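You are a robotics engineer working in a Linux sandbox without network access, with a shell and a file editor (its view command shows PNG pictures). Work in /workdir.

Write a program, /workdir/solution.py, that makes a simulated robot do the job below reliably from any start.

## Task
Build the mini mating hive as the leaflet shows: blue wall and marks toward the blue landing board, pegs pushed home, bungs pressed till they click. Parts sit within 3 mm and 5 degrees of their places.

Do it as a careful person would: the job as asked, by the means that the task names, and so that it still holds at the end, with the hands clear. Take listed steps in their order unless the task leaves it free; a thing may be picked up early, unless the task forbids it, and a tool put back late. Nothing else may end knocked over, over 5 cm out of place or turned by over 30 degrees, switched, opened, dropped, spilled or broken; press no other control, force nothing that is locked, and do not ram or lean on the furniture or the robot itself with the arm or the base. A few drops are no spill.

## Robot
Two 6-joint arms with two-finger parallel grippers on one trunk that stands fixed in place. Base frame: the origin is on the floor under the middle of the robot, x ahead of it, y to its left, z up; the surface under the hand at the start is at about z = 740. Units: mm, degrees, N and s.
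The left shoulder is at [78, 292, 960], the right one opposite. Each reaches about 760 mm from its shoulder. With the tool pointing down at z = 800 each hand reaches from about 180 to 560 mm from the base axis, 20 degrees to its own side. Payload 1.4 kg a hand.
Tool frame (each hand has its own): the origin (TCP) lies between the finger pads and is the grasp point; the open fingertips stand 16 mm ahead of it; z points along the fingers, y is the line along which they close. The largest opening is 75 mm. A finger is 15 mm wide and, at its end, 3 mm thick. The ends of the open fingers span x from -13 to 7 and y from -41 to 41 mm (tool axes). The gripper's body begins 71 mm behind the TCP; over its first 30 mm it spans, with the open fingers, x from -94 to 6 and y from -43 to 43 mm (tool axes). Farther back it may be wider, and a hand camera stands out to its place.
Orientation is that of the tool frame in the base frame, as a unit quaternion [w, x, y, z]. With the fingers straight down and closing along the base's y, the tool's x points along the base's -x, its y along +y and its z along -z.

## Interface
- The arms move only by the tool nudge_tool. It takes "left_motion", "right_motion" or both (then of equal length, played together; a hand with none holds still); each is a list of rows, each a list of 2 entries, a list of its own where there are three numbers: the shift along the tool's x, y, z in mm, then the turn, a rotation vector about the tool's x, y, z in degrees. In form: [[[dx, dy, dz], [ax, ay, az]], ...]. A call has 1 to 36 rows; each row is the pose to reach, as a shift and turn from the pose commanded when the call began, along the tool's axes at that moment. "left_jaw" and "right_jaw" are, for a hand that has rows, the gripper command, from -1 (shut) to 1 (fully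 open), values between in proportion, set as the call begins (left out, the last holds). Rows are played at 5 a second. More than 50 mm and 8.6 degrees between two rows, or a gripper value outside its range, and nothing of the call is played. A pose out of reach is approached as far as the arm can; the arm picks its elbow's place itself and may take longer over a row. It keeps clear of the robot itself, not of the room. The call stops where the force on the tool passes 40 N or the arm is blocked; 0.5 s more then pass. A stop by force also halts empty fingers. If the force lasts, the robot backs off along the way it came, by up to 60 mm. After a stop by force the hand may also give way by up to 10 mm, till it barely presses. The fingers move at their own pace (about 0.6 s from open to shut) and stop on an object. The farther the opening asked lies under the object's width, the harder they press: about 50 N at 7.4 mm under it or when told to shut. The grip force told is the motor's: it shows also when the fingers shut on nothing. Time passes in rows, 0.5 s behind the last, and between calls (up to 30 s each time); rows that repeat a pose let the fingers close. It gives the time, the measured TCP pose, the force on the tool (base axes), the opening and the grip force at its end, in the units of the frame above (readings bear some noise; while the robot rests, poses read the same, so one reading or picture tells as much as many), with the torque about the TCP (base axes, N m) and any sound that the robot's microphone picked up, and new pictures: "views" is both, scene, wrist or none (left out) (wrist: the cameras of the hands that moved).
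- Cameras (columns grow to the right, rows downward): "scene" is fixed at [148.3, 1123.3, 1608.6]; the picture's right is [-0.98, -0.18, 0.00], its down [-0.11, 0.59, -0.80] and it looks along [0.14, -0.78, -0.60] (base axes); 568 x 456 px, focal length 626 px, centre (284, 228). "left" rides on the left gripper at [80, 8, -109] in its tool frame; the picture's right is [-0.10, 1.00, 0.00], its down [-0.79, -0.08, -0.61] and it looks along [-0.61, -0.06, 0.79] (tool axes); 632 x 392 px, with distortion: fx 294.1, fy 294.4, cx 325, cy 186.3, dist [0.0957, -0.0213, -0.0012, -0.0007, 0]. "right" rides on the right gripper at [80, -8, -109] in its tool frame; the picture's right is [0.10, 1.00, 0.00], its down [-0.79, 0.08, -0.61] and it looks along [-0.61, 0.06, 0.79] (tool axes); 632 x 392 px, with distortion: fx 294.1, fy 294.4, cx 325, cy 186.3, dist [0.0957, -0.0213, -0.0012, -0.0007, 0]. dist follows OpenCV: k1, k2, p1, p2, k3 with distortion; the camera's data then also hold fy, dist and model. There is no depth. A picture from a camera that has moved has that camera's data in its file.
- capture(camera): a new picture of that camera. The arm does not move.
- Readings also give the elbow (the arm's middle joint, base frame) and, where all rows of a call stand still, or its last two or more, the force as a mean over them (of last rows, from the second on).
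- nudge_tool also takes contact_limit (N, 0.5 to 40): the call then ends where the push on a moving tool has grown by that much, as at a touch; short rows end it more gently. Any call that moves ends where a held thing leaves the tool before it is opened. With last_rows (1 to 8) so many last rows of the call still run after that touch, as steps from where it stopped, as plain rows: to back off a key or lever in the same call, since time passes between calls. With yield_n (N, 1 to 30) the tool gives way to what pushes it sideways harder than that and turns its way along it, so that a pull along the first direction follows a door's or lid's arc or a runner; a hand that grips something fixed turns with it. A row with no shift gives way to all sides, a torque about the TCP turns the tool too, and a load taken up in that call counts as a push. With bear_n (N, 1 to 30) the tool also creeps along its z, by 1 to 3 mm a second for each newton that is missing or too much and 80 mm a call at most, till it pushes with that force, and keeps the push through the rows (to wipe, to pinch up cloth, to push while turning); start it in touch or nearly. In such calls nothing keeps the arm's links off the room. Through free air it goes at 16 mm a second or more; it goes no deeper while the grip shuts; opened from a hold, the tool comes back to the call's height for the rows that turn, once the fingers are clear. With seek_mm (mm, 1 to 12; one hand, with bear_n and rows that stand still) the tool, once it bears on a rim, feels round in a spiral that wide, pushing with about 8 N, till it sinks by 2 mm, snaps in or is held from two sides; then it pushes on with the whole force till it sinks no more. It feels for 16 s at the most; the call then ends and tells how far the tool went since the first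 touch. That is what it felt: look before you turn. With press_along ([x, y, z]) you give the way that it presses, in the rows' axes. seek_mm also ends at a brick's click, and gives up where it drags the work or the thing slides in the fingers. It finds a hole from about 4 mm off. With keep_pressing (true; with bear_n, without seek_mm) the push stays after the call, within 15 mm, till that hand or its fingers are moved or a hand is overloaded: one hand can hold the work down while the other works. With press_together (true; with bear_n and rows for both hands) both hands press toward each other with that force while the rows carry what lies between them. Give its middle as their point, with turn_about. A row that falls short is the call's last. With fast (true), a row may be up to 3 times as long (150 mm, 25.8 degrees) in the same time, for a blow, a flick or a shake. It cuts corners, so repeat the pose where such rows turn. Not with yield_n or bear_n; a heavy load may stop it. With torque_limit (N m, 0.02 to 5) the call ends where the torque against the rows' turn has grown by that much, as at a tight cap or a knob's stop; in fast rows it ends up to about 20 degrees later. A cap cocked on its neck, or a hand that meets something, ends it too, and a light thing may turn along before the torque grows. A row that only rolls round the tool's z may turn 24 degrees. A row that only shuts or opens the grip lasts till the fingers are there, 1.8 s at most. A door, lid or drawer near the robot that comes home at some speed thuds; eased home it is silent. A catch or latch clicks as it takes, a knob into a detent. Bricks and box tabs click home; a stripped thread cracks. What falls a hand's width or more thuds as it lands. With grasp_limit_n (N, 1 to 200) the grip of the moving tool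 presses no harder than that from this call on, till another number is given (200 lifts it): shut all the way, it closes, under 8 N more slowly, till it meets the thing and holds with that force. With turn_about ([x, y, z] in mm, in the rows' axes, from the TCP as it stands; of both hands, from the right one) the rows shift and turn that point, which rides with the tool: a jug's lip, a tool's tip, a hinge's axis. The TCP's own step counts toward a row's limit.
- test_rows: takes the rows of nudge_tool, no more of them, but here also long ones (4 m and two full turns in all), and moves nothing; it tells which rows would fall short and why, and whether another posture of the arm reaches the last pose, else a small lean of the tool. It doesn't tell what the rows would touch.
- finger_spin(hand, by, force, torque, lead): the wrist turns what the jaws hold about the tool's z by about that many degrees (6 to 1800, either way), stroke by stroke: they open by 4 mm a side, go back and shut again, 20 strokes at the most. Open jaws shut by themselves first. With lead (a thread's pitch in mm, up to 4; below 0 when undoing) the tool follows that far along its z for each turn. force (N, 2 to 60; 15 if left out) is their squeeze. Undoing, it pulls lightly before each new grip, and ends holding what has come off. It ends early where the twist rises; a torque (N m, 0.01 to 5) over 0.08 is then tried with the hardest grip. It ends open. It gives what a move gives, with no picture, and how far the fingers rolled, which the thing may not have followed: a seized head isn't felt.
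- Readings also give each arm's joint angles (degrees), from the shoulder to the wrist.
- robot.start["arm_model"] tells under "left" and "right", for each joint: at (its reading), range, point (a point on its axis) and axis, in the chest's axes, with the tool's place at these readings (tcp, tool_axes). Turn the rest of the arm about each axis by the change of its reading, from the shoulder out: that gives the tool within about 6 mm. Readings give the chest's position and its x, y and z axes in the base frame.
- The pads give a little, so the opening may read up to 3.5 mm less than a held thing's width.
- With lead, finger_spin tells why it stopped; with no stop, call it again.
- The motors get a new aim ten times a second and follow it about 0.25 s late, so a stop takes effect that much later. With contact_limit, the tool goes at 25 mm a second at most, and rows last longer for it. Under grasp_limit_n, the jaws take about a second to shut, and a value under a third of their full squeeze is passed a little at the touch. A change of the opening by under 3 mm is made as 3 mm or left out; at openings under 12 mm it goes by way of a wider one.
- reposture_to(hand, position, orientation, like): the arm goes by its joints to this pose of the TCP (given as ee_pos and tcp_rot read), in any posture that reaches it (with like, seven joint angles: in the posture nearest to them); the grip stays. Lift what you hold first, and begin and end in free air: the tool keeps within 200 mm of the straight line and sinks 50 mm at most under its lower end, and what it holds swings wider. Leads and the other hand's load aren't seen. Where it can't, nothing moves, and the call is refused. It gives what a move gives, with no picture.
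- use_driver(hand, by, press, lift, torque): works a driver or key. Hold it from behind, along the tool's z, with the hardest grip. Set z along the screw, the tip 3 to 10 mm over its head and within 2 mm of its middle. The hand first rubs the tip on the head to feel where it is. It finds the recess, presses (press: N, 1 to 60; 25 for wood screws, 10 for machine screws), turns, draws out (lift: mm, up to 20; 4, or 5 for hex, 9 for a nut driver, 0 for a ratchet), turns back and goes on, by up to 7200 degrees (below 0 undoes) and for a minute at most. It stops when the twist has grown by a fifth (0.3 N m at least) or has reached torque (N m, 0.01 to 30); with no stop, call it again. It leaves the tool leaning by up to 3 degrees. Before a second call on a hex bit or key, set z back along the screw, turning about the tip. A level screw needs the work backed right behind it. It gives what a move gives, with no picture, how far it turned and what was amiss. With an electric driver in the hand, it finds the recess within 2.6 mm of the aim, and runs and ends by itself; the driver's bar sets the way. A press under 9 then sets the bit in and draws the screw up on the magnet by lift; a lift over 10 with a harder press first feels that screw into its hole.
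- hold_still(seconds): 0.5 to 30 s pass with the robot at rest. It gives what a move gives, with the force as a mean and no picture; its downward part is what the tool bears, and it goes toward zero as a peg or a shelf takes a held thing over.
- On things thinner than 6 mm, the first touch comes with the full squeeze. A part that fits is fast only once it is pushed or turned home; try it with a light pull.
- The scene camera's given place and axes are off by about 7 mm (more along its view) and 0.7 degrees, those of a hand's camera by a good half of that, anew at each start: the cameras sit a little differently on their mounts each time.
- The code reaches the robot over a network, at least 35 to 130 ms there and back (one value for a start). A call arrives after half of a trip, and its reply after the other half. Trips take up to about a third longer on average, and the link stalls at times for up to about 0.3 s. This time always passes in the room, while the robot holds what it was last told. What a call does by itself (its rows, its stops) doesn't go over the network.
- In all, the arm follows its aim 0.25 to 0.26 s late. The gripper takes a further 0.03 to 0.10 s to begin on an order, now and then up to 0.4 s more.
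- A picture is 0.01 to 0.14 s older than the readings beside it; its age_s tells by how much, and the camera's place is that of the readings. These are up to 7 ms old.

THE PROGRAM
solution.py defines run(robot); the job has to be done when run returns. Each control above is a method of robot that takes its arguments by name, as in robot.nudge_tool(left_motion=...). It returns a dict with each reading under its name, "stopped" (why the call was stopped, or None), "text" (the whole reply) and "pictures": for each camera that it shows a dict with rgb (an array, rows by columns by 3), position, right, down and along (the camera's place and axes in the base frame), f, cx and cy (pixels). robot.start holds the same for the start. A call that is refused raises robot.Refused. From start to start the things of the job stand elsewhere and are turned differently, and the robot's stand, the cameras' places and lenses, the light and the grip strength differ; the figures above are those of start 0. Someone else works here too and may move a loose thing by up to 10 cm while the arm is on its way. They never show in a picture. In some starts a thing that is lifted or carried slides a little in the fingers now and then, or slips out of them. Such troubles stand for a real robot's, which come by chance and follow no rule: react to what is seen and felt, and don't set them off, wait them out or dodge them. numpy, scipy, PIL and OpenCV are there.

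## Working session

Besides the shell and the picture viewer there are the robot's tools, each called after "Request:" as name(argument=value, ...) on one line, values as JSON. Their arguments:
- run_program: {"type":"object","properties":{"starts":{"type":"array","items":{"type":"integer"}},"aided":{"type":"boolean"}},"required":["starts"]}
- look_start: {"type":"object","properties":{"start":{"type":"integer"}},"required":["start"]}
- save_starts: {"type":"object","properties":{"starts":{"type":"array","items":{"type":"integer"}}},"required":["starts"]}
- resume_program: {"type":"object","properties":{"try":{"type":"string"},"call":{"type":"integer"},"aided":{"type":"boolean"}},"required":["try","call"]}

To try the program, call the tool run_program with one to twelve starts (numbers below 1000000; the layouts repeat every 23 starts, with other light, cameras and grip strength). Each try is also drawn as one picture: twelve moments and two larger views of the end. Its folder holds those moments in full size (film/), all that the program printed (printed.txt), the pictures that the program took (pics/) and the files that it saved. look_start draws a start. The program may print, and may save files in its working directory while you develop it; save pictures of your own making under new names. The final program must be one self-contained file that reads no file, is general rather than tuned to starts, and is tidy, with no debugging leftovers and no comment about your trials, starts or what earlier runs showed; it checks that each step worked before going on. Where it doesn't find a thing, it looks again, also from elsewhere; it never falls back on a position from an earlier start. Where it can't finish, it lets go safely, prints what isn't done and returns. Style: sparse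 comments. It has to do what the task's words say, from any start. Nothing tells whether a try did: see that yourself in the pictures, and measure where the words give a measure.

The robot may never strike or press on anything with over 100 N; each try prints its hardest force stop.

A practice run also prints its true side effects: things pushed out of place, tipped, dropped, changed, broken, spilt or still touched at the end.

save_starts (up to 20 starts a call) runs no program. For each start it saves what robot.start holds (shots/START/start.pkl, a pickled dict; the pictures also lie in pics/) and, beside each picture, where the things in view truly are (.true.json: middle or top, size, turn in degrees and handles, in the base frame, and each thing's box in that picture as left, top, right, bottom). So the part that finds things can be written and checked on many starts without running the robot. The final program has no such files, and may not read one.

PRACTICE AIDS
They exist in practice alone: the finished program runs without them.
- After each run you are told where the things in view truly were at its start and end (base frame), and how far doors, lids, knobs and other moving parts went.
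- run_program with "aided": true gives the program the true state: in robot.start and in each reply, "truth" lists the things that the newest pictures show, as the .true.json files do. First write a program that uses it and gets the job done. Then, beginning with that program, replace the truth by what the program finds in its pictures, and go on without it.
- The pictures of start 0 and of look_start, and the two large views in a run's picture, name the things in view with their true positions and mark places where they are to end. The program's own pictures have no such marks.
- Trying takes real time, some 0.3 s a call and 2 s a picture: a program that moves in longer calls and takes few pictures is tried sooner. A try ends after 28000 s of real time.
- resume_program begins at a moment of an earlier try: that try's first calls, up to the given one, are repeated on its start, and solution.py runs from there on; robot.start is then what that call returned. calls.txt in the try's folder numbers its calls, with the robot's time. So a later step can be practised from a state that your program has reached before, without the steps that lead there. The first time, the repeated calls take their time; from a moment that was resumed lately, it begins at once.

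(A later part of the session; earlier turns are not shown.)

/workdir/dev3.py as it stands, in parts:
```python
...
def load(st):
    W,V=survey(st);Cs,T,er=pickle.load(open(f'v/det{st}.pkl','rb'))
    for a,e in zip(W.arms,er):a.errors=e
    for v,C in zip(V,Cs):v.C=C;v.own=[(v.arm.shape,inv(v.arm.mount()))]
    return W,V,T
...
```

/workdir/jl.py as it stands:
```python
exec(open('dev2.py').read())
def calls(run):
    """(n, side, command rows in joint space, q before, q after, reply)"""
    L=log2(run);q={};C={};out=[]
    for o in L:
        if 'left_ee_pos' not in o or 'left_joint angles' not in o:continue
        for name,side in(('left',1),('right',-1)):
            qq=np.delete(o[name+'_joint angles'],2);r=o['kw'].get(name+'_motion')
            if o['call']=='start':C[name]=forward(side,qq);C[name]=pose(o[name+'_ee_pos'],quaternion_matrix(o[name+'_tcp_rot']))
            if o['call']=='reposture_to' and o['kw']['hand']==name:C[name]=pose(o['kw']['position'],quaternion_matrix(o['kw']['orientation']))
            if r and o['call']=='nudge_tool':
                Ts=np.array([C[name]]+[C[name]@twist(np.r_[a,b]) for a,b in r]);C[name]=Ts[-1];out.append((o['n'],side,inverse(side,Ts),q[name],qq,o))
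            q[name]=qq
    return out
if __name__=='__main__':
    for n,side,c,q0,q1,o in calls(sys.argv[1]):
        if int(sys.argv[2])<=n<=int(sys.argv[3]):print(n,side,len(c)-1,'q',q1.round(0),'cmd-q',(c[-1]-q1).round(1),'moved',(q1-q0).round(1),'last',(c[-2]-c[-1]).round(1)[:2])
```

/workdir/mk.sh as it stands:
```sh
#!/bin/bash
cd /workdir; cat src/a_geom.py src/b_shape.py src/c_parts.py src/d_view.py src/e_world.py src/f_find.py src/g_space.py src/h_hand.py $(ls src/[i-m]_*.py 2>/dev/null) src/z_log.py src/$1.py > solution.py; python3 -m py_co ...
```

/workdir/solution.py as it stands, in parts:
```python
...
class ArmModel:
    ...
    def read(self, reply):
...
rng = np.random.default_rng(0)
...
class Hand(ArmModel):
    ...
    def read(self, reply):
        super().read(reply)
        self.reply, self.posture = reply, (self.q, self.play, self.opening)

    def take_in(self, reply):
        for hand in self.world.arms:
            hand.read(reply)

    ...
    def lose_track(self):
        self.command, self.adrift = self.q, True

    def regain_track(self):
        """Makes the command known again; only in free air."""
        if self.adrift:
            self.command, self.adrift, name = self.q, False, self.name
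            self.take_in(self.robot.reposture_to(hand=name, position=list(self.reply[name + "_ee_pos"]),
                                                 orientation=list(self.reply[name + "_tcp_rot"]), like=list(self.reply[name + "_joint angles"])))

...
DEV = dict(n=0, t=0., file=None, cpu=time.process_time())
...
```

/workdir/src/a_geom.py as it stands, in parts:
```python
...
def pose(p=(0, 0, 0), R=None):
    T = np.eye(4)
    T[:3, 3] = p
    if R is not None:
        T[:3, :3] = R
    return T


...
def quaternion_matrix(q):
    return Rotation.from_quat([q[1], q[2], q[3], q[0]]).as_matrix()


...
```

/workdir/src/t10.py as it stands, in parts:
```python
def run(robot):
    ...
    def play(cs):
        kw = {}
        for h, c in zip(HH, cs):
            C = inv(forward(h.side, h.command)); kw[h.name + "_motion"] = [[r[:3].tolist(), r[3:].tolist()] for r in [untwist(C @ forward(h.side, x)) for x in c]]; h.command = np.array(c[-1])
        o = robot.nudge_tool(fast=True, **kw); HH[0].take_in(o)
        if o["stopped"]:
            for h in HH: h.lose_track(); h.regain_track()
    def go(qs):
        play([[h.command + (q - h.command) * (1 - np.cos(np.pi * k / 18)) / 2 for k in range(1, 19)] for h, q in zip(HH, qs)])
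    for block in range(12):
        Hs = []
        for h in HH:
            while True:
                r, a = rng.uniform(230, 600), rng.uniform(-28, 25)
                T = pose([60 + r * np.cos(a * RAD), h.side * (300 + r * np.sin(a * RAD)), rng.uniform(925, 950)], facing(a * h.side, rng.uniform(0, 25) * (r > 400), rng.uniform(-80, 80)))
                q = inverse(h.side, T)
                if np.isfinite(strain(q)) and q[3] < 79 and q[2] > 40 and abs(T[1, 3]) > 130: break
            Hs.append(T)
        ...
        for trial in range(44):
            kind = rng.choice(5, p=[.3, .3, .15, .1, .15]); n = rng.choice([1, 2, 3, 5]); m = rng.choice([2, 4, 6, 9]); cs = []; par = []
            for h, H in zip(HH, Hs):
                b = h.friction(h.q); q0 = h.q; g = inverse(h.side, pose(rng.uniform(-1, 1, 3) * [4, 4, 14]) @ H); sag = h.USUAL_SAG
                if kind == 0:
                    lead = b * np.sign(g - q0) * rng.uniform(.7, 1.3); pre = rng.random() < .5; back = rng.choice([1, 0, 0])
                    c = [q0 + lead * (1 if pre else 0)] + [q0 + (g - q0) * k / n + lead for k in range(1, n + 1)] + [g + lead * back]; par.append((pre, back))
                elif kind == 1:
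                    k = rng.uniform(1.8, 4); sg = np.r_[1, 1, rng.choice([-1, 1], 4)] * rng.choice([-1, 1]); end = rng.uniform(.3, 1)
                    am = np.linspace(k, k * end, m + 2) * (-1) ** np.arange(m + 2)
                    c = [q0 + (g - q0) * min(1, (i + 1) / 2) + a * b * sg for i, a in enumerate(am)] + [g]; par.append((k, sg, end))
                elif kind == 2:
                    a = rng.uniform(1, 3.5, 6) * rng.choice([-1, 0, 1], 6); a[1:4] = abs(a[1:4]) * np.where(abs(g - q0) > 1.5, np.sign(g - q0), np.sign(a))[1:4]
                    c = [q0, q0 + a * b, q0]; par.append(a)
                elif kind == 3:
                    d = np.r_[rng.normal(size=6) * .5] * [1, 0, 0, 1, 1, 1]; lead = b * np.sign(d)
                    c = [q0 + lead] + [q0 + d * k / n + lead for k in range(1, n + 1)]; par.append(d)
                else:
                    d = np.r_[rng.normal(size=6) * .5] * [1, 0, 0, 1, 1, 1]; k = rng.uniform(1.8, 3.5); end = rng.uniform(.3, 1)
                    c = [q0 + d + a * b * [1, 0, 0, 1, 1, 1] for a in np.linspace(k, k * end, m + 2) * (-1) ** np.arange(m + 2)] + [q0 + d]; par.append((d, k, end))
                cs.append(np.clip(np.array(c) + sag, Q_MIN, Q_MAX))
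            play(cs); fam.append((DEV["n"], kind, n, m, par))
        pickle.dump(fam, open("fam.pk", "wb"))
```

```bash
cd /workdir && cat src/c_parts.py src/j_route.py
```

```text
PLY, BURNT, RACK, PINE = (228, 200, 170), (45, 30, 22), (185, 130, 85), (235, 220, 175)
BLUE, GREEN, ORANGE, YELLOW, WHITE = (60, 120, 200), (50, 125, 60), (190, 100, 25), (230, 200, 55), (215, 213, 210)
RED, BRICK, STEEL, GLASS, BLACK, WAX = (205, 50, 48), (195, 90, 60), (100, 100, 102), (112, 110, 102), (38, 38, 40), (180, 140, 35)
PRINT, GREY = (205, 200, 195), (90, 90, 91)
NOTCHES = (-75, -41, -7, 27)
COLLARS = ((-58, 0), (74, 30))


def floor_shape():
    slots = [rect(x0, x1, y - 2.8, y + 2.8) for x0, x1 in ((-78.4, -41.6), (8.6, 31.4)) for y in (60, -60)]
    outline, shape = rect(-125, 125, -85, 85), Shape()
    shape.prism("z", 10, 15, outline, PLY, BURNT, slots + [rect(-74.8, 26.8, -35.8, 35.8), rect(58.25, 98.75, -41.75, 41.75)])
    shape.prism("z", 0, 10, outline, PLY, BURNT, slots + [rect(-66, 18, -27, 27)])
    for x0, x1, top in ((-125, -74.8, 15), (-74.8, -66, 10), (18, 26.8, 10), (26.8, 58, 15), (58, 99, 10), (99, 125, 15)):
        shape.block(x0, x1, -42, 42, 0, top)
    for s in (1, -1):
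        shape.block(-125, 125, s * 35.8, s * 85, 0, 15).block(-66, 18, s * 27, s * 35.8, 0, 10)
    return shape.box(-150, -125, -45, 45, 0, 15, BLUE, BURNT).done()


def cut(x, half, z0, z1, flare, depth):
    """Outline of a slot from its mouth at z0 to z1, from low x to high x."""
    neck = z0 + np.sign(z1 - z0) * depth
    return [(x - half - flare, z0), (x - half, neck), (x - half, z1), (x + half, z1), (x + half, neck), (x + half + flare, z0)]


def long_wall_shape():
    notches = [p for x in NOTCHES for p in cut(x, 6.45, 114, 106.5, 1.8, 3.5)]
    slots = [cut(x, 2.8, 114, 63.6, 2.4, 4) for x in (-102.5, 54.5, 102.5)]
    tabs = [p for x, w in ((20, 11), (-60, 18)) for p in ((x + w, 14), (x + w, 4), (x + w - 3, 0), (x - w + 3, 0), (x - w, 4), (x - w, 14))]
    outline = [(-118, 14), (-118, 114), *slots[0], *notches, *slots[1], *slots[2], (118, 114), (118, 14), *tabs]
    shape = Shape().prism("y", -2.5, 2.5, outline, PLY, BURNT).block(-118, 118, -2.5, 2.5, 14, 106.5)
    for x0, x1 in ((-118, -81.5), (33.5, 118)):
        shape.block(x0, x1, -2.5, 2.5, 106.5, 114)
    for x in NOTCHES[:3]:
        shape.block(x + 6.5, x + 27.5, -2.5, 2.5, 106.5, 114).grip("x")
    shape.block(-78, -42, -2.5, 2.5, 0, 14).grip("x").block(9, 31, -2.5, 2.5, 0, 14).grip("x")
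    return shape.grip("y", -118, 118, -2.5, 2.5, 14, 110).done()


def cross_wall_outline(middle):
    return [(-75.5, 100), (-75.5, 0), *cut(-60, 2.8, 0, 50, 1.5, 5), *middle, *cut(60, 2.8, 0, 50, 1.5, 5), (75.5, 0), (75.5, 100)]


def end_wall_shape(colour):
    outline = cross_wall_outline([(-11.8, 0), (-11.8, 16.2), (11.8, 16.2), (11.8, 0)]) + mirrored([(14, 100), (14, 119), (11, 123)])
    shape = Shape().prism("y", -2.5, 2.5, outline, colour, BURNT, [rect(-5.7, 5.7, 107.4, 114.6)])
    for s in (1, -1):
        guide = [(s * x, y) for x, y in ((23.3, -2.5), (29, -2.5), (29, -9.5), (16, -9.5), (16, -7.8), (23.3, -7.8))]
        shape.prism("z", 0, 50, guide, PLY)
    shape.block(-75.5, 75.5, -2.5, 2.5, 0, 100).grip("y").block(-14, 14, -2.5, 2.5, 100, 123).grip("xy")
    return shape.block(-29, 29, -9.5, -2.5, 0, 50).done()


def partition_shape():
    gaps = [rect(s * 4, s * 44, z - 2.5, z + 2.5) for s in (1, -1) for z in (63.4, 73.6, 83.8)]
    return Shape().prism("y", -2.5, 2.5, cross_wall_outline([]), ORANGE, BURNT, gaps).block(-75.5, 75.5, -2.5, 2.5, 0, 100).grip("y").done(HALF_TURN)


def screen_shape():
    gaps = [rect(x - 1.35, x + 1.35, s * 8, s * 26) for x in range(-39, 40, 6) for s in (1, -1)]
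    shape = Shape().prism("z", 0, 3.4, rect(-50, 50, -35, 35), STEEL, holes=gaps).block(-50, 50, -35, 35, 0, 3.4).grip("z")
    return shape.box(-25, 25, -3.8, 3.8, 3.4, 20, STEEL).grip("y").done(HALF_TURN)


def cup_shape():
    shape = Shape().prism("z", 0, 97, rect(-40.5, 40.5, -19, 19), WHITE, holes=[rect(-38.4, 38.4, -16.9, 16.9)], top=rect(-41, 41, -19.5, 19.5))
    for s in (1, -1):
        shape.block(s * 38.4, s * 41, -19.5, 19.5, 0, 97).grip("x").block(-41, 41, s * 16.9, s * 19.5, 0, 97).grip("y")
    return shape.block(-41, 41, -19.5, 19.5, 0, 2.6).grip("y", -41, 41, -19.5, 19.5, 0, 97).done(HALF_TURN)


def ladder_shape():
    shape = Shape().box(-36.5, 36.5, -15.5, 15.5, 0, 3, BLACK).grip("y")
    return shape.box(-33.2, 33.2, -2, 2, 3, 99, BLACK).grip("y").done(HALF_TURN)


def frame_shape():
    shape = Shape().box(-56.5, 56.5, -9, 9, 64, 76, PINE).grip("yz").box(-45, 45, -8, 8, 0, 5, PINE).box(-45, 45, -.8, .8, 5, 64, WAX)
    for s in (1, -1):
        shape.box(s * 56.5, s * 65.5, -6, 6, 70, 76, PINE).box(s * 45, s * 51, -8, 8, 0, 64, PINE).grip("xy")
    return shape.done(HALF_TURN)


def slide_shape(colour):
    vents = [rect(-11, 11, z - 1.5, z + 1.5) for z in (6.5, 12.5)] if colour == YELLOW else []
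    shape = Shape().prism("y", -1.5, 1.5, mirrored([(17.5, 0), (20, 3), (20, 96)]), colour, holes=vents).block(-20, 20, -1.5, 1.5, 0, 96).grip("xy")
    return shape.box(-7, 7, -18.3, -1.5, 73, 96, colour).grip("x").done()


def top_plate(length, width, thickness, face, edge, holes):
    slots = [rect(x - 3.2, x + 3.2, -14.7, 14.7) for x in (-102.5, 102.5)]
    shape = Shape().prism("z", 0, thickness, rect(-length, length, -width, width), face, edge, slots + holes)
    return shape.block(-length, length, -width, width, 0, thickness).mark("z", thickness, 1, ring(-92, -45, 15, 6), BLUE)


def cover_shape():
    shape = top_plate(113, 67.5, 3, GLASS, GLASS, [])
    for x, y in COLLARS:
        shape.prism("z", 3, 23, ring(x, y, 14.1), WHITE, GLASS, [ring(x, y, 10.4)]).block(x - 14, x + 14, y - 14, y + 14, 3, 23).grip("xy")
    return shape.done()


def lid_shape():
    return top_plate(125, 75, 5, PLY, BURNT, [ring(x, y, 15.6) for x, y in COLLARS]).box(-21.6, 27.6, -7.5, 7.5, 5, 27, BRICK).grip("xy").done()


def peg_shape():
    shape = Shape().prism("z", 0, 5.5, [(0, -5), (15, -5), (23.5, -3.1), (23.5, 3.1), (15, 5), (0, 5)], BRICK).block(0, 23.5, -5, 5, 0, 5.5).grip("yz")
    return shape.box(-15.5, 0, -10, 10, 0, 20, BRICK).grip("xyz").done()


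def bung_shape():
    shape = Shape().prism("z", 0, 14.2, ring(0, 0, 16.5), RED).prism("z", -12, 0, ring(0, 0, 8.3), RED, top=ring(0, 0, 9.8))
    return shape.block(-16.5, 16.5, -16.5, 16.5, 0, 14.2).grip("x").block(-9, 9, -9, 9, -12, 0).grip("x").done(range(0, 360, 18))


def small_rack_shape():
    shape = Shape().box(-24, 140, -44, 44, 0, 10, RACK).block(40, 76, -44, 44, 10, 25)
    for y, s in itertools.product((26, -20), (1, -1)):
        shape.box(-17, 17, y + s * 3.8, y + s * 9, 10, 50, RACK)
    return shape.prism("z", 10, 25, rect(40, 76, -44, 44), RACK, holes=[rect(47.5, 68.5, y - 10.5, y + 10.5) for y in (23, -23)]).done()


def rack_shape(length, rim, pitch, count, post):
    shape, (x0, x1, y0, y1, top) = Shape().box(-length, length, -rim, (count - 1) * pitch + rim, 0, 10, RACK), post
    for k, sx, sy in itertools.product(range(count), (1, -1), (1, -1)):
        shape.box(sx * x0, sx * x1, k * pitch + sy * y0, k * pitch + sy * y1, 10, top, RACK)
    return shape.done()


def leaflet_shape():
    return Shape().prism("y", 0, 3, rect(-210, 210, 0, 297), PRINT).block(-210, 210, 0, 60, 0, 297).done()


def room_shape(table):
    """What surrounds a table with this outline, and the robot's own plate and shoulders."""
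    shape = Shape().prism("z", TABLE_Z - 3, TABLE_Z - 2, rect(-900, 2500, -2500, 2500), GREY, holes=[table])
    shape.box(-160, 163, -440, 440, 790, 857, GREY).block(10, 110, 250, 350, 857, 1000).block(10, 110, -350, -250, 857, 1000)
    return shape.block(0, 1200, -1200, 1200, TABLE_Z - 200, TABLE_Z).done()

# ---------------------------------------------------------------- choosing how a part gets to its seat

# pose: in the floor's frame; gates: distances from it at which the part can catch; way: the way out; drops: heights from which it slides home
Seat = collections.namedtuple("Seat", "name pose gates way drops", defaults=(UP, (0,)))
SEATS = [Seat("screen", pose([-24, 0, 10]), [5]),
         *[Seat("long wall", pose([0, y, 1]), [14]) for y in (60, -60)],
         Seat("blue wall", pose([-102.5, 0, 15], rz(-90)), [100, 50]),
         Seat("green wall", pose([102.5, 0, 15], rz(90)), [100, 50]),
         Seat("partition", pose([54.5, 0, 15], rz(90)), [100, 50]),
         Seat("cup", pose([78.5, 0, 10], rz(90)), [128, 105, 5]),
         Seat("ladder", pose([78.5, 0, 12], rz(90)), [126, 95]),
         *[Seat("frame", pose([x, 0, 37.5], rz(90)), [78, 13]) for x in NOTCHES],
         Seat("yellow slide", pose([-107.5, 0, 15], rz(-90)), [50], UP, (0, 14, 28)),
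         Seat("white slide", pose([107.5, 0, 15], rz(90)), [50], UP, (0, 14, 28)),
         Seat("cover", pose([0, 0, 115]), [23]),
         Seat("lid", pose([0, 0, 118]), [20]),
         *[Seat("peg", pose([105 * s, 0, 123], rz(90 + 90 * s)), [23.5], np.array([s, 0, 0])) for s in (-1, 1)],
         *[Seat("bung", pose([x, y, 138]), [12]) for x, y in COLLARS]]
Grasp = collections.namedtuple("Grasp", "pose width lean", defaults=(0,))
Move = collections.namedtuple("Move", "cost grasp kind details", defaults=(np.inf, None, None, None))
DETOUR = 6.


def cheapest(moves):
    return min([Move(), *moves], key=lambda move: move.cost)


def leaning(angle):
    """A far part is pinched with the hand leaning out; it swings square in the fingers once it is free."""
    return pose([0, 0, 10], rx(angle)) @ pose([0, 0, -10])


def draw(costs, count, replace=False):
    """Indices of cheap entries, with some dearer ones among them."""
    if replace:
        chance = np.exp(costs.min() - costs)
        return rng.choice(len(costs), count, p=chance / chance.sum())
    return np.argsort(costs + rng.uniform(0, 2, len(costs)))[:min(count, np.isfinite(costs).sum())]


def way_out(shape, T, way, obstacles):
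    """The shift that takes a part at this pose clear of its surroundings."""
    shifts = np.arange(20, 160, 5.)[:, None] * way + 15 * UP * (1 - way[2])
    return shifts[np.argmax(clearance(placed(np.array([pose(shift) @ T for shift in shifts]), shape.blocks), obstacles, 12) > 11)]


@functools.lru_cache(None)
def meeting_poses(hand):
    Ts = np.tile(np.eye(4), (6000, 1, 1))
    Ts[:, :3, 3] = rng.uniform([270, -200, 880], [460, 200, 1010], (len(Ts), 3))
    Ts[:, :3, :3] = Rotation.from_euler("ZYZ", rng.uniform([-130, 80, -180], [130, 180, 180], (len(Ts), 3)), degrees=True).as_matrix()
    return Ts[strain(hand.angles_for(Ts)) < 1.5]


class Planner:
    """Weighs three moves for a held part: to its seat, to the other hand, or down on the table for a new grasp."""

    def __init__(self, site, part, seat, unfilled):
        self.site, self.part, self.shape, floor = site, part, part.shape, site.floor.T
        self.poses, self.widths, self.costs = grasps_of(part.shape)
        planned = [placed(floor @ s.pose, site.named(s.name)[0].shape.blocks) for s in unfilled]
        self.obstacles = site.obstacles(part)
        self.at_seat = joined([self.obstacles] + planned[:[s is seat for s in unfilled].index(True)])
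        self.at_end = joined([self.obstacles] + planned)
        self.endings = list(itertools.product(seat.drops, part.shape.turns))
        self.goals = np.array([floor @ pose(seat.way * drop) @ seat.pose @ turn for drop, turn in self.endings])
        self.out = way_out(part.shape, floor @ seat.pose, floor[:3, :3] @ seat.way, self.at_seat)
        self.seating = {hand: self.costs + self.seat_costs(hand, self.poses, self.widths)[0] for hand in site.hands}

    def seat_costs(self, hand, poses, widths):
        drops = np.array([drop for drop, _ in self.endings])
        return hold_costs(hand, self.goals, poses, widths, self.out - drops.max() * UP, self.at_seat, drops / 14)

    def pick_costs(self, hand, T, obstacles, lean=0, chosen=slice(None)):
        return hold_costs(hand, T @ self.shape.turns, self.poses[chosen] @ leaning(lean), self.widths[chosen] + abs(lean) / 4,
                          way_out(self.shape, T, UP, obstacles), obstacles)

    def first_move(self, aside=False):
        """The hand and the move that begins with the best grasp on the lying part."""
        best = Move()
        for lean in (0, 8, -8, 14, -14, 20, -20, 26, -26, 32, -32):
            extra = abs(lean) / 5 + 2 * bool(lean)
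            if best.cost < extra + 3:
                break
            options = []
            for hand in self.site.hands:
                costs, turns = self.pick_costs(hand, self.part.T, self.obstacles, lean)
                options.append((hand, costs + extra, turns))
            for detours in (False, True)[aside:]:
                for hand, costs, turns in options:
                    if detours and best.cost > (costs + self.costs).min() + DETOUR + 2:
                        move = self.detour(hand, self.poses, self.widths, costs + self.costs, aside)
                    else:
                        total = costs + self.seating[hand] + (np.inf if aside else 0)
                        move = Move(total.min(), total.argmin(), "seat")
                    if move.cost < best.cost:
                        k = move.grasp
                        best = move._replace(grasp=Grasp(self.shape.turns[turns[k]] @ self.poses[k], self.widths[k], lean), details=hand)
        return best

    def next_move(self, hand, aside=False):
        """What a hand does best with the part as it now holds it."""
        poses, widths = inv(self.part.local)[None], np.array([hand.width])
        (cost,), (ending,) = self.seat_costs(hand, poses, widths)
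        direct = Move(np.inf if aside else cost, 0, "seat", self.endings[ending])
        return direct if direct.cost < DETOUR + 2 else cheapest([direct, self.detour(hand, poses, widths, np.zeros(1), aside)])

    def detour(self, hand, poses, widths, spent, aside):
        return cheapest([self.laying(hand, poses, widths, spent), Move() if aside else self.passing(hand, poses, widths, spent)])

    def passing(self, giver, poses, widths, spent):
        taker = self.site.other(giver)
        if not np.isfinite(spent.min() + self.seating[taker].min()):
            return Move()
        i, j, k = np.unique([draw(spent / 2, 2500, True), draw(self.seating[taker] / 2, 2500, True), rng.integers(len(self.shape.turns), size=2500)], axis=1)
        between, room = inv(poses[i]) @ self.shape.turns[k] @ self.poses[j], np.full(len(i), 8.)
        room[between[:, 2, 2] > .95 - .5 * (norm(between[:, :3, 3], axis=1) < 70)] = 0
        for width in np.unique(widths[i]):
            for giver_back, taker_back in ((0, 0), (0, 20), (20, 0), (0, HOVER), (HOVER, 0)):
                alive = np.flatnonzero((room > 2.5) & (widths[i] == width))
                room[alive] = np.minimum(room[alive], clearance(hand_boxes(between[alive] @ backed(taker_back), self.widths[j[alive]] + FINGER_PLAY),
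                                                                hand_boxes(backed(giver_back), width + FINGER_PLAY), 20) - 5 * (giver_back + taker_back > 20))
        pair_costs = np.where(room > 2.5, spent[i] + self.seating[taker][j] + 8 / np.maximum(room, 1) - 1, np.inf)
        pairs, Ts = draw(pair_costs, 50), meeting_poses(giver)
        over_hive = np.maximum(1.5 - norm(Ts[:, :2, 3] - self.site.floor.T[:2, 3], axis=1) / 150, 0)
        costs = strain(giver.angles_for(Ts)) + strain(giver.angles_for(Ts @ backed(HOVER))) / 3 + (Ts[:, 2, 3] - 880) / 150 + over_hive
        costs = costs + pair_costs[pairs, None] + reach_costs(taker, (Ts[:, None] @ between[pairs]), self.widths[j[pairs]], 0 * UP).T
        for n, m in zip(*np.unravel_index(draw(costs.ravel() * 4, 60), costs.shape)):
            p, T = pairs[n], Ts[m]
            giving = arm_boxes(giver, giver.angles_for(np.array([T, T @ backed(HOVER)])), widths[i[p]] + FINGER_PLAY)
            taking = arm_boxes(taker, taker.angles_for(np.array([T @ between[p] @ backed(d) for d in (0, HOVER)])), self.widths[j[p]] + FINGER_PLAY)
            load = placed((T @ inv(poses[i[p]]))[None], self.shape.blocks)
            links_only = [(boxes[0][0, -3:], boxes[1][0, -3:]) for boxes in (giving, taking)]
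            if min(clearance(boxes, self.obstacles).min() for boxes in (giving, taking, load)) > 22 and min(
                    clearance(taking, links_only[0]).min(), clearance(giving, links_only[1]).min(), clearance(load, joined(links_only))[0]) > 12:
                return Move(costs[n, m] + DETOUR - 1, i[p], "pass", (T, Grasp(self.shape.turns[k[p]] @ self.poses[j[p]], self.widths[j[p]])))
        return Move()

    def layings(self):
        """Poses on free parts of the table, and an estimate of the cost of going on from each."""
        shape, outline = self.shape, self.site.outline.astype(np.float32)
        spots = np.array([pose([x, y, 0]) for x in range(240, 541, 20) for y in range(-500, 501, 20)
                          if cv2.pointPolygonTest(outline, (x, y), True) > shape.radius + 15])
        free = clearance(placed(spots, extent(0, 0, 0, 0, 880, TABLE_Z + 2)[None]), [part[part_top(self.at_end) > TABLE_Z + 1] for part in self.at_end], 150)
        merit, chosen = np.minimum(free - shape.radius, 75) - norm(abs(spots[:, :2, 3]) - [330, 150], axis=1) / 8, []
        for k in np.argsort(-merit):
            if free[k] > min(shape.radius, 50) + 12 and len(chosen) < 6 and all(norm(spots[k] - spots[c]) > 90 for c in chosen):
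                chosen.append(k)
        entries = [(spots[c] @ pose(R=rz(yaw)) @ rest, 15 / tip + (merit.max() - merit[c]) / 60)
                   for c in chosen for rest, tip in shape.rests if tip > 13 for yaw in np.arange(0, 360, 30) + rng.uniform(0, 30)]
        Ts, costs = np.reshape([T for T, _ in entries], (-1, 4, 4)), np.array([cost for _, cost in entries])
        roomy = clearance(placed(pose(10 * UP) @ Ts, shape.blocks), self.at_end) > 8
        Ts, costs, onward = Ts[roomy], costs[roomy], np.full(roomy.sum(), 3 * DETOUR)
        for hand, turn in itertools.product(self.site.hands, shape.turns[::max(len(shape.turns) // 2, 1)]):
            k = draw(self.seating[hand], 70)
            onward = np.minimum(onward, (reach_costs(hand, (Ts @ turn)[:, None] @ self.poses[k], self.widths[k], 25 * UP) + self.seating[hand][k]).min(1, initial=np.inf))
        return Ts, costs, onward

    def laying(self, hand, poses, widths, spent):
        (Ts, costs, onward), chosen, moves = self.layings, draw(spent, 50), []
        if not len(chosen) or not len(Ts):
            return Move()
        table = reach_costs(hand, Ts[:, None] @ poses[chosen], widths[chosen], 25 * UP) + spent[chosen] + costs[:, None]
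        n, k = np.unravel_index(draw(3 * (table + onward[:, None]).ravel(), 400), table.shape)
        here = table[n, k]
        k = chosen[k]
        here += crowding(hand, Ts[n] @ poses[k], widths[k], 25 * UP, self.obstacles)
        order = draw(3 * (here + onward[n]), 400)
        for m in order[np.sort(np.unique(n[order], return_index=True)[1])][:10]:
            if here[m] + onward[n[m]] + DETOUR + .5 < cheapest(moves).cost:
                later = 3 * DETOUR
                for next_hand in self.site.hands:
                    some = draw(self.seating[next_hand], 150)
                    later = min(later, (self.pick_costs(next_hand, Ts[n[m]], self.at_end, 0, some)[0] + self.seating[next_hand][some]).min(initial=np.inf))
                moves.append(Move(here[m] + later + DETOUR, k[m], "lay", Ts[n[m]]))
        return cheapest(moves)


def part_top(boxes):
    return boxes[0][:, 2, 3] + (abs(boxes[0][:, 2, :3]) * boxes[1]).sum(1)
```

```bash
cd /workdir && python3 - <<'E'
s=open('src/t10.py').read()
s=s.replace('''        kw = {}
        for h, c''','''        kw = {}; old = [h.command for h in HH]
        for h, c''')
s=s.replace('''        o = robot.nudge_tool(fast=True, **kw); HH[0].take_in(o)
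''','''        try: o = robot.nudge_tool(fast=True, **kw)
        except Exception as e:
            for h, c in zip(HH, old): h.command = c
            return False
        HH[0].take_in(o)
''')
s=s.replace("h.lose_track(); h.regain_track()\n","h.lose_track(); h.regain_track()\n        return True\n")
s=s.replace("play(cs); fam.append((DEV[\"n\"], kind, n, m, par))","if play(cs): fam.append((DEV[\"n\"], kind, n, m, par))")
s=s.replace("k = rng.uniform(1.8, 4); sg","k = rng.uniform(1.8, 3.2); sg")
s=s.replace("range(12):","range(9):")
open('src/t10.py','w').write(s)
E
./mk.sh t10; tail -46 solution.py | head -20
```

```text
        kw = {}; old = [h.command for h in HH]
        for h, c in zip(HH, cs):
            C = inv(forward(h.side, h.command)); kw[h.name + "_motion"] = [[r[:3].tolist(), r[3:].tolist()] for r in [untwist(C @ forward(h.side, x)) for x in c]]; h.command = np.array(c[-1])
        try: o = robot.nudge_tool(fast=True, **kw)
        except Exception as e:
            for h, c in zip(HH, old): h.command = c
            return False
        HH[0].take_in(o)
        if o["stopped"]:
            for h in HH: h.lose_track(); h.regain_track()
        return True
    def go(qs):
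        play([[h.command + (q - h.command) * (1 - np.cos(np.pi * k / 18)) / 2 for k in range(1, 19)] for h, q in zip(HH, qs)])
    for block in range(9):
        Hs = []
        for h in HH:
            while True:
                r, a = rng.uniform(230, 600), rng.uniform(-28, 25)
                T = pose([60 + r * np.cos(a * RAD), h.side * (300 + r * np.sin(a * RAD)), rng.uniform(925, 950)], facing(a * h.side, rng.uniform(0, 25) * (r > 400), rng.uniform(-80, 80)))
                q = inverse(h.side, T)
```

Request:
run_program(starts=[3,5,10], aided=true)

```text
start 3: the program ran to its end; ended at 779 s after 405 calls; force stops 0; side effects: none; picture: runs/017_start3/film.png
truly, at the start (base frame, mm): hive floor middle [395.0, 80.0, 747.0], turned -90.0 degrees; long side wall middle [504.0, 351.0, 807.0], turned -80.0 degrees; long side wall middle [537.0, 357.0, 807.0], turned -80.0 degrees; entrance wall middle [404.0, 333.0, 811.0], turned -80.0 degrees; vent wall middle [436.0, 339.0, 811.0], turned -80.0 degrees; feeder partition middle [472.0, 345.0, 800.0], turned -80.0 degrees; floor screen middle [223.0, 167.0, 750.0], turned -33.0 degrees; feeder cup middle [620.0, -341.0, 788.0], turned 88.0 degrees; feeder ladder middle [464.0, -339.0, 789.0], turned 118.0 degrees; mini frame middle [391.0, -158.0, 788.0], turned -121.0 degrees; mini frame middle [423.0, -178.0, 788.0], turned -121.0 degrees; mini frame middle [456.0, -198.0, 788.0], turned -121.0 degrees; mini frame middle [488.0, -218.0, 788.0], turned -121.0 degrees; entrance slide middle [303.0, 106.0, 754.0], turned 128.0 degrees; vent slide middle [553.0, -6.0, 744.0], turned -155.0 degrees; inner cover middle [246.0, -230.0, 751.0], turned -91.0 degrees
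truly, at the end (base frame, mm): hive floor middle [395.0, 80.0, 747.0], turned -90.0 degrees; long side wall middle [504.0, 351.0, 807.0], turned -80.0 degrees; long side wall middle [537.0, 357.0, 807.0], turned -80.0 degrees; entrance wall middle [404.0, 333.0, 811.0], turned -80.0 degrees; vent wall middle [436.0, 339.0, 811.0], turned -80.0 degrees; feeder partition middle [472.0, 345.0, 800.0], turned -80.0 degrees; floor screen middle [223.0, 167.0, 750.0], turned -33.0 degrees; feeder cup middle [620.0, -341.0, 788.0], turned 88.0 degrees; feeder ladder middle [464.0, -339.0, 789.0], turned 118.0 degrees; mini frame middle [391.0, -158.0, 788.0], turned -121.0 degrees; mini frame middle [423.0, -178.0, 788.0], turned -121.0 degrees; mini frame middle [456.0, -198.0, 788.0], turned -121.0 degrees; mini frame middle [488.0, -218.0, 788.0], turned -121.0 degrees; entrance slide middle [303.0, 106.0, 754.0], turned 128.0 degrees; vent slide middle [553.0, -6.0, 744.0], turned -155.0 degrees; inner cover middle [246.0, -230.0, 751.0], turned -91.0 degrees

start 5: the program ran to its end; ended at 750 s after 405 calls; force stops 0; side effects: none; picture: runs/017_start5/film.png
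truly, at the start (base frame, mm): hive floor middle [477.0, 12.0, 747.0], turned -91.0 degrees; long side wall middle [530.0, 373.0, 807.0], turned -98.0 degrees; long side wall middle [563.0, 369.0, 807.0], turned -98.0 degrees; entrance wall middle [429.0, 388.0, 811.0], turned -98.0 degrees; vent wall middle [461.0, 383.0, 811.0], turned -98.0 degrees; feeder partition middle [497.0, 378.0, 800.0], turned -98.0 degrees; floor screen middle [266.0, 140.0, 750.0], turned -2.0 degrees; feeder cup middle [619.0, -286.0, 788.0], turned 156.0 degrees; feeder ladder middle [478.0, -450.0, 789.0], turned 128.0 degrees; mini frame middle [416.0, -232.0, 788.0], turned -86.0 degrees; mini frame middle [454.0, -229.0, 788.0], turned -86.0 degrees; mini frame middle [492.0, -226.0, 788.0], turned -86.0 degrees; mini frame middle [530.0, -224.0, 788.0], turned -86.0 degrees; entrance slide middle [207.0, 21.0, 744.0], turned 167.0 degrees; vent slide middle [269.0, -170.0, 744.0], turned 43.0 degrees; inner cover middle [298.0, -361.0, 751.0], turned -95.0 degrees
truly, at the end (base frame, mm): hive floor middle [477.0, 12.0, 747.0], turned -91.0 degrees; long side wall middle [530.0, 373.0, 807.0], turned -98.0 degrees; long side wall middle [563.0, 369.0, 807.0], turned -98.0 degrees; entrance wall middle [429.0, 388.0, 811.0], turned -98.0 degrees; vent wall middle [461.0, 383.0, 811.0], turned -98.0 degrees; feeder partition middle [497.0, 378.0, 800.0], turned -98.0 degrees; floor screen middle [266.0, 140.0, 750.0], turned -2.0 degrees; feeder cup middle [619.0, -286.0, 788.0], turned 156.0 degrees; feeder ladder middle [478.0, -450.0, 789.0], turned 128.0 degrees; mini frame middle [416.0, -232.0, 788.0], turned -86.0 degrees; mini frame middle [454.0, -229.0, 788.0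], turned -86.0 degrees; mini frame middle [492.0, -226.0, 788.0], turned -86.0 degrees; mini frame middle [530.0, -224.0, 788.0], turned -86.0 degrees; entrance slide middle [207.0, 21.0, 744.0], turned 167.0 degrees; vent slide middle [269.0, -170.0, 744.0], turned 43.0 degrees; inner cover middle [298.0, -361.0, 751.0], turned -95.0 degrees

start 10: the program ran to its end; ended at 788 s after 405 calls; force stops 0; side effects: none; picture: runs/017_start10/film.png
truly, at the start (base frame, mm): hive floor middle [434.0, 22.0, 747.0], turned -89.0 degrees; long side wall middle [474.0, 368.0, 807.0], turned -85.0 degrees; long side wall middle [507.0, 371.0, 807.0], turned -85.0 degrees; entrance wall middle [372.0, 360.0, 811.0], turned -85.0 degrees; vent wall middle [405.0, 363.0, 811.0], turned -85.0 degrees; feeder partition middle [441.0, 366.0, 800.0], turned -85.0 degrees; floor screen middle [266.0, 117.0, 750.0], turned -98.0 degrees; feeder cup middle [519.0, -438.0, 788.0], turned -119.0 degrees; feeder ladder middle [390.0, -465.0, 789.0], turned -117.0 degrees; mini frame middle [403.0, -201.0, 788.0], turned -107.0 degrees; mini frame middle [440.0, -212.0, 788.0], turned -107.0 degrees; mini frame middle [476.0, -223.0, 788.0], turned -107.0 degrees; mini frame middle [513.0, -234.0, 788.0], turned -107.0 degrees; entrance slide middle [209.0, 23.0, 776.0], turned 12.0 degrees; vent slide middle [300.0, -12.0, 765.0], turned -81.0 degrees; inner cover middle [255.0, -313.0, 751.0], turned -100.0 degrees
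truly, at the end (base frame, mm): hive floor middle [434.0, 22.0, 747.0], turned -89.0 degrees; long side wall middle [474.0, 368.0, 807.0], turned -85.0 degrees; long side wall middle [507.0, 371.0, 807.0], turned -85.0 degrees; entrance wall middle [372.0, 360.0, 811.0], turned -85.0 degrees; vent wall middle [405.0, 363.0, 811.0], turned -85.0 degrees; feeder partition middle [441.0, 366.0, 800.0], turned -85.0 degrees; floor screen middle [266.0, 117.0, 750.0], turned -98.0 degrees; feeder cup middle [519.0, -438.0, 788.0], turned -119.0 degrees; feeder ladder middle [390.0, -465.0, 789.0], turned -117.0 degrees; mini frame middle [403.0, -201.0, 788.0], turned -107.0 degrees; mini frame middle [440.0, -212.0, 788.0], turned -107.0 degrees; mini frame middle [476.0, -223.0, 788.0], turned -107.0 degrees; mini frame middle [513.0, -234.0, 788.0], turned -107.0 degrees; entrance slide middle [209.0, 23.0, 776.0], turned 12.0 degrees; vent slide middle [300.0, -12.0, 765.0], turned -81.0 degrees; inner cover middle [255.0, -313.0, 751.0], turned -100.0 degrees
```

```bash
cd /workdir && cat > an1.py <<'E'
exec(open('jl.py').read().split("if __name__")[0])
import pickle
np.set_printoptions(linewidth=200,suppress=True)
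D=[]
for run in ('017_start3','017_start5','017_start10'):
    fam={f[0]:f for f in pickle.load(open(f'runs/{run}/fam.pk','rb'))}
    for n,side,c,q0,q1,o in calls(run):
        f=fam.get(n)
        D.append(dict(run=run,n=n,side=side,c=c,q0=q0,q1=q1,kind=f[1] if f else -1,nn=f[2] if f else 0,m=f[3] if f else 0,par=f[4][0 if side==1 else 1] if f else None,t=o['t'],T=pose(o[('left' if side==1 else 'right')+'_ee_pos'],quaternion_matrix(o[('left' if side==1 else 'right')+'_tcp_rot'])),F=o[('left' if side==1 else 'right')+'_wrist_force']))
pickle.dump(D,open('v/D.pk','wb'))
for d in D[:120:2]:
    print(d['n'],d['kind'],len(d['c'])-1,round(d['t'],2),d['q1'].round(1),'e',(d['c'][-1]-d['q1']).round(2),'mv',(d['q1']-d['q0']).round(1))
E
python3 an1.py
```

```text
1 -1 18 4.2 [ 8.1 39.5 60.7 65.3 89.8 43.3] e [-0.43  1.46 -1.43 -0.75 -0.86  0.51] mv [ -6.1  29.  -38.1  -5.2  -1.1  29.7]
2 1 7 6.3 [ 7.7 42.2 55.3 67.2 89.2 43.6] e [ 0.14 -0.97  0.75 -0.14 -0.21  0.38] mv [-0.4  2.7 -5.4  1.9 -0.6  0.3]
3 1 5 8.0 [ 8.  42.4 56.4 66.3 89.1 44.1] e [ 0.05 -0.49  0.08 -0.36 -0.06  0.08] mv [ 0.3  0.2  1.1 -0.9 -0.1  0.5]
4 0 4 9.4 [ 7.8 41.  60.2 64.5 89.1 44. ] e [-0.12 -1.08  0.33 -0.61 -0.16 -0.18] mv [-0.2 -1.4  3.8 -1.8  0.  -0.1]
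5 0 4 10.8 [ 7.3 42.3 57.5 64.9 88.9 43.5] e [-0.02 -0.52 -0.21  0.36 -0.06 -0.06] mv [-0.5  1.3 -2.7  0.4 -0.2 -0.5]
6 0 5 12.6 [ 7.6 42.2 55.3 67.3 88.9 43.9] e [ 0.19 -0.99  0.34  0.18  0.07  0.03] mv [ 0.3 -0.1 -2.2  2.4  0.   0.4]
7 3 2 13.6 [ 7.9 42.3 55.2 67.8 88.7 43.8] e [ 0.4  -0.34 -0.12  0.54 -1.06 -0.75] mv [ 0.3  0.1 -0.1  0.5 -0.2 -0.1]
8 1 9 16.1 [ 8.1 41.6 58.8 64.8 89.  44.1] e [ 0.04 -0.7   0.79 -0.96  0.07  0.17] mv [ 0.2 -0.7  3.6 -3.   0.3  0.3]
9 2 3 17.3 [ 8.4 41.7 58.8 65.  89.1 44.1] e [-0.28 -0.3  -0.2  -0.24 -0.14  0.01] mv [0.3 0.1 0.  0.2 0.1 0. ]
10 4 12 20.3 [ 8.7 41.6 58.8 65.  89.5 43.9] e [ 0.04 -0.15 -0.22 -0.16 -0.06  0.01] mv [ 0.3 -0.1  0.   0.   0.4 -0.2]
11 0 4 21.7 [ 7.  41.9 54.8 67.4 89.1 43.2] e [-0.25  1.54 -1.08  0.94 -1.   -0.56] mv [-1.7  0.3 -4.   2.4 -0.4 -0.7]
12 0 3 23.0 [ 8.  40.9 60.2 64.9 89.2 43.9] e [ 0.17 -1.09  0.26 -0.84 -0.13  0.39] mv [ 1.  -1.   5.4 -2.5  0.1  0.7]
13 4 5 24.6 [ 8.5 40.9 60.2 64.8 89.4 43.9] e [ 0.09 -0.25 -0.22 -0.06 -0.13 -0.04] mv [ 0.5  0.   0.  -0.1  0.2  0. ]
14 3 4 26.0 [ 9.  41.  60.2 65.7 89.3 43. ] e [ 0.34 -0.28 -0.22  0.61 -0.84 -0.66] mv [ 0.5  0.1  0.   0.9 -0.1 -0.9]
15 4 12 29.1 [ 8.7 40.9 60.2 65.8 89.9 43.4] e [-0.03 -0.18 -0.24 -0.22  0.09  0.05] mv [-0.3 -0.1  0.   0.1  0.6  0.4]
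16 4 7 31.1 [ 8.4 40.9 60.2 65.5 90.1 43.8] e [-0.13 -0.22 -0.23 -0.3  -0.17 -0.03] mv [-0.3  0.   0.  -0.3  0.2  0.4]
17 4 9 33.5 [ 8.9 40.9 60.1 65.8 90.  44.3] e [ 0.06 -0.23 -0.11  0.29 -0.21  0.05] mv [ 0.5  0.  -0.1  0.3 -0.1  0.5]
18 1 12 36.6 [ 7.6 39.6 63.5 61.9 89.3 43.6] e [-0.22  0.91 -2.23  0.66 -0.43 -0.06] mv [-1.3 -1.3  3.4 -3.9 -0.7 -0.7]
19 2 3 37.8 [ 7.7 39.5 63.5 62.3 89.6 43.9] e [-0.11 -0.15 -0.25 -0.47 -0.29 -0.3 ] mv [ 0.1 -0.1  0.   0.4  0.3  0.3]
20 3 6 39.6 [ 7.1 39.5 63.5 62.7 90.4 44.1] e [-0.33 -0.21 -0.21  0.95  0.81  0.69] mv [-0.6  0.   0.   0.4  0.8  0.2]
21 1 7 41.8 [ 7.5 41.5 55.6 68.  89.3 43.6] e [-0.3  -0.38 -0.12 -0.26 -0.48 -0.24] mv [ 0.4  2.  -7.9  5.3 -1.1 -0.5]
22 0 4 43.3 [ 7.9 40.8 59.9 65.1 89.2 44.1] e [ 0.03 -0.91  0.05 -0.6  -0.19 -0.03] mv [ 0.4 -0.7  4.3 -2.9 -0.1  0.5]
23 1 7 45.3 [ 7.8 39.9 58.1 66.3 89.2 44.1] e [ 0.14  0.62 -1.31  0.71 -0.19 -0.03] mv [-0.1 -0.9 -1.8  1.2  0.   0. ]
24 0 3 46.6 [ 7.9 40.2 59.  65.4 89.3 44.1] e [ 0.01 -0.16  0.73 -0.84 -0.29 -0.05] mv [ 0.1  0.3  0.9 -0.9  0.1  0. ]
25 3 2 47.7 [ 8.6 40.2 59.  65.2 89.5 43.3] e [ 0.39 -0.23 -0.21 -1.02  0.67 -0.87] mv [ 0.7  0.   0.  -0.2  0.2 -0.8]
26 0 5 49.3 [ 6.8 42.  57.9 64.6 88.8 42.6] e [-0.29  1.68 -1.45 -0.56 -1.   -0.31] mv [-1.8  1.8 -1.1 -0.6 -0.7 -0.7]
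27 4 12 52.4 [ 6.8 41.9 57.9 64.3 89.5 43.2] e [-0.   -0.11 -0.23 -0.31 -0.07 -0.07] mv [ 0.  -0.1  0.  -0.3  0.7  0.6]
28 4 12 55.4 [ 7.  41.9 57.8 64.9 90.1 43.3] e [-0.18 -0.23 -0.12 -0.09 -0.41 -0.25] mv [ 0.2  0.  -0.1  0.6  0.6  0.1]
29 1 9 57.9 [ 7.2 42.2 58.4 64.3 89.4 43.4] e [ 0.02 -0.48  0.59 -0.67 -0.57 -0.02] mv [ 0.2  0.3  0.6 -0.6 -0.7  0.1]
30 1 9 60.3 [ 7.9 43.1 52.5 68.5 89.2 44.1] e [ 0.06 -0.63  0.54  0.31 -0.18 -0.  ] mv [ 0.7  0.9 -5.9  4.2 -0.2  0.7]
31 4 5 61.9 [ 7.6 43.1 52.5 69.  89.4 44.6] e [-0.03 -0.19 -0.18 -0.26  0.11  0.1 ] mv [-0.3  0.   0.   0.5  0.2  0.5]
32 4 5 63.6 [ 7.6 43.1 52.5 68.9 89.4 43.8] e [-0.03 -0.21 -0.21 -0.42 -0.02 -0.24] mv [ 0.   0.   0.  -0.1  0.  -0.8]
33 4 5 65.2 [ 8.1 43.1 52.5 69.  89.6 44.1] e [ 0.03 -0.23 -0.22  0.39  0.08 -0.02] mv [0.5 0.  0.  0.1 0.2 0.3]
34 2 3 66.5 [ 8.  42.9 52.9 68.9 90.1 43.9] e [ 0.06 -0.04 -0.61  0.02 -0.51  0.2 ] mv [-0.1 -0.2  0.4 -0.1  0.5 -0.2]
35 2 3 67.8 [ 8.  40.7 53.9 68.5 90.4 43.4] e [-0.05  1.95 -1.19  0.37 -0.31  0.51] mv [ 0.  -2.2  1.  -0.4  0.3 -0.5]
36 4 7 69.8 [ 7.8 40.6 53.9 68.4 90.8 43.7] e [-0.07 -0.14 -0.2  -0.23  0.26 -0.  ] mv [-0.2 -0.1  0.  -0.1  0.4  0.3]
37 0 4 71.2 [ 8.2 42.  56.  67.4 89.6 44.4] e [-0.09 -0.76  0.47 -0.79 -0.54 -0.16] mv [ 0.4  1.4  2.1 -1.  -1.2  0.7]
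38 3 4 72.6 [ 7.6 42.  56.  67.4 89.2 44.1] e [-0.57 -0.25 -0.21  0.71 -1.3  -0.65] mv [-0.6  0.   0.   0.  -0.4 -0.3]
39 2 3 73.9 [ 7.8 40.6 56.3 67.3 89.6 44.1] e [-0.19  1.11 -0.5   0.11 -0.4  -0.01] mv [ 0.2 -1.4  0.3 -0.1  0.4  0. ]
40 0 7 75.9 [ 7.6 40.9 58.7 65.7 89.5 43.8] e [-0.17 -0.27 -0.62 -0.07 -0.62 -0.21] mv [-0.2  0.3  2.4 -1.6 -0.1 -0.3]
41 2 3 77.2 [ 7.9 40.9 58.7 65.3 89.5 43.9] e [-0.33 -0.23 -0.21  0.36 -0.03 -0.04] mv [ 0.3  0.   0.  -0.4  0.   0.1]
42 4 5 78.8 [ 8.9 40.9 58.6 65.7 89.8 43.9] e [ 0.03 -0.25 -0.11  0.18 -0.11 -0.16] mv [ 1.   0.  -0.1  0.4  0.3  0. ]
43 3 6 80.7 [ 9.2 40.9 58.6 66.  90.  44.4] e [ 0.38 -0.21 -0.2   1.07  0.91  0.66] mv [0.3 0.  0.  0.3 0.2 0.5]
44 1 5 82.3 [ 7.8 41.6 55.6 67.7 89.3 44.1] e [-0.29 -0.26 -0.15 -0.15 -0.4  -0.44] mv [-1.4  0.7 -3.   1.7 -0.7 -0.3]
45 3 2 83.5 [ 7.4 41.6 55.6 67.6 88.7 44.8] e [-0.51 -0.25 -0.23 -0.69 -1.16  0.53] mv [-0.4  0.   0.  -0.1 -0.6  0.7]
46 -1 18 87.7 [  6.6  48.2  46.9  74.9  89.9 -58.7] e [-0.52  1.27 -0.92  0.69  0.83 -0.93] mv [  -0.8    6.6   -8.7    7.3    1.2 -103.5]
47 1 12 90.7 [  6.   50.9  39.   79.9  90.4 -59.6] e [ 0.02  0.54 -0.32  0.56  0.32 -0.09] mv [-0.6  2.7 -7.9  5.   0.5 -0.9]
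48 0 3 92.0 [  6.1  50.1  47.5  74.5  90.5 -59.9] e [ 0.27 -2.52  1.22 -1.31  0.87 -0.51] mv [ 0.1 -0.8  8.5 -5.4  0.1 -0.3]
49 1 9 94.5 [  6.1  49.1  45.1  76.5  90.7 -59.3] e [ 0.03  0.13 -0.69  0.44  0.04 -0.28] mv [ 0.  -1.  -2.4  2.   0.2  0.6]
50 0 5 96.1 [  6.2  50.9  42.3  77.5  90.7 -59.7] e [-0.15 -0.29  0.19 -0.02  0.03  0.04] mv [ 0.1  1.8 -2.8  1.   0.  -0.4]
51 1 9 98.5 [  6.1  49.8  46.1  75.2  90.7 -59.8] e [-0.13 -0.99  1.17 -0.7   0.01  0.06] mv [-0.1 -1.1  3.8 -2.3  0.  -0.1]
52 1 9 101.0 [  6.3  48.2  48.2  74.9  90.8 -59.5] e [ 0.1  -0.06 -0.94  0.28 -0.02  0.18] mv [ 0.2 -1.6  2.1 -0.3  0.1  0.3]
53 1 7 103.0 [  6.   47.1  50.5  72.3  90.9 -60. ] e [ 0.12  1.44 -2.32  1.56 -0.16  0.41] mv [-0.3 -1.1  2.3 -2.6  0.1 -0.5]
54 4 7 105.2 [  6.   47.   50.9  72.3  90.5 -60.1] e [ 0.04 -0.17 -0.58  0.09  0.14  0.45] mv [ 0.  -0.1  0.4  0.  -0.4 -0.1]
55 2 3 106.5 [  5.9  48.6  50.8  72.6  90.5 -59.7] e [ 0.07 -1.83 -0.12 -0.38 -0.01 -0.4 ] mv [-0.1  1.6 -0.1  0.3  0.   0.4]
56 1 12 109.6 [  6.4  47.6  50.5  72.6  90.6 -59.3] e [-0.11 -0.15  0.59 -0.56  0.16 -0.12] mv [ 0.5 -1.  -0.3  0.   0.1  0.4]
57 0 4 111.0 [  5.9  49.2  45.6  75.3  90.6 -59.6] e [-0.25  0.27 -0.19  0.4   0.06 -0.46] mv [-0.5  1.6 -4.9  2.7  0.  -0.3]
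58 1 5 112.7 [  5.6  49.8  46.9  74.7  90.7 -60.3] e [-0.01 -0.22 -0.59 -0.01 -0.05  0.18] mv [-0.3  0.6  1.3 -0.6  0.1 -0.7]
59 2 3 113.9 [  5.7  49.8  44.9  74.9  90.6 -60.3] e [-0.09 -0.27  1.78 -0.26  0.08  0.02] mv [ 0.1  0.  -2.   0.2 -0.1  0. ]
60 2 3 115.2 [  5.8  49.8  44.9  75.5  90.6 -59.4] e [-0.09 -0.29 -0.21 -0.63  0.02 -0.89] mv [0.1 0.  0.  0.6 0.  0.9]
```

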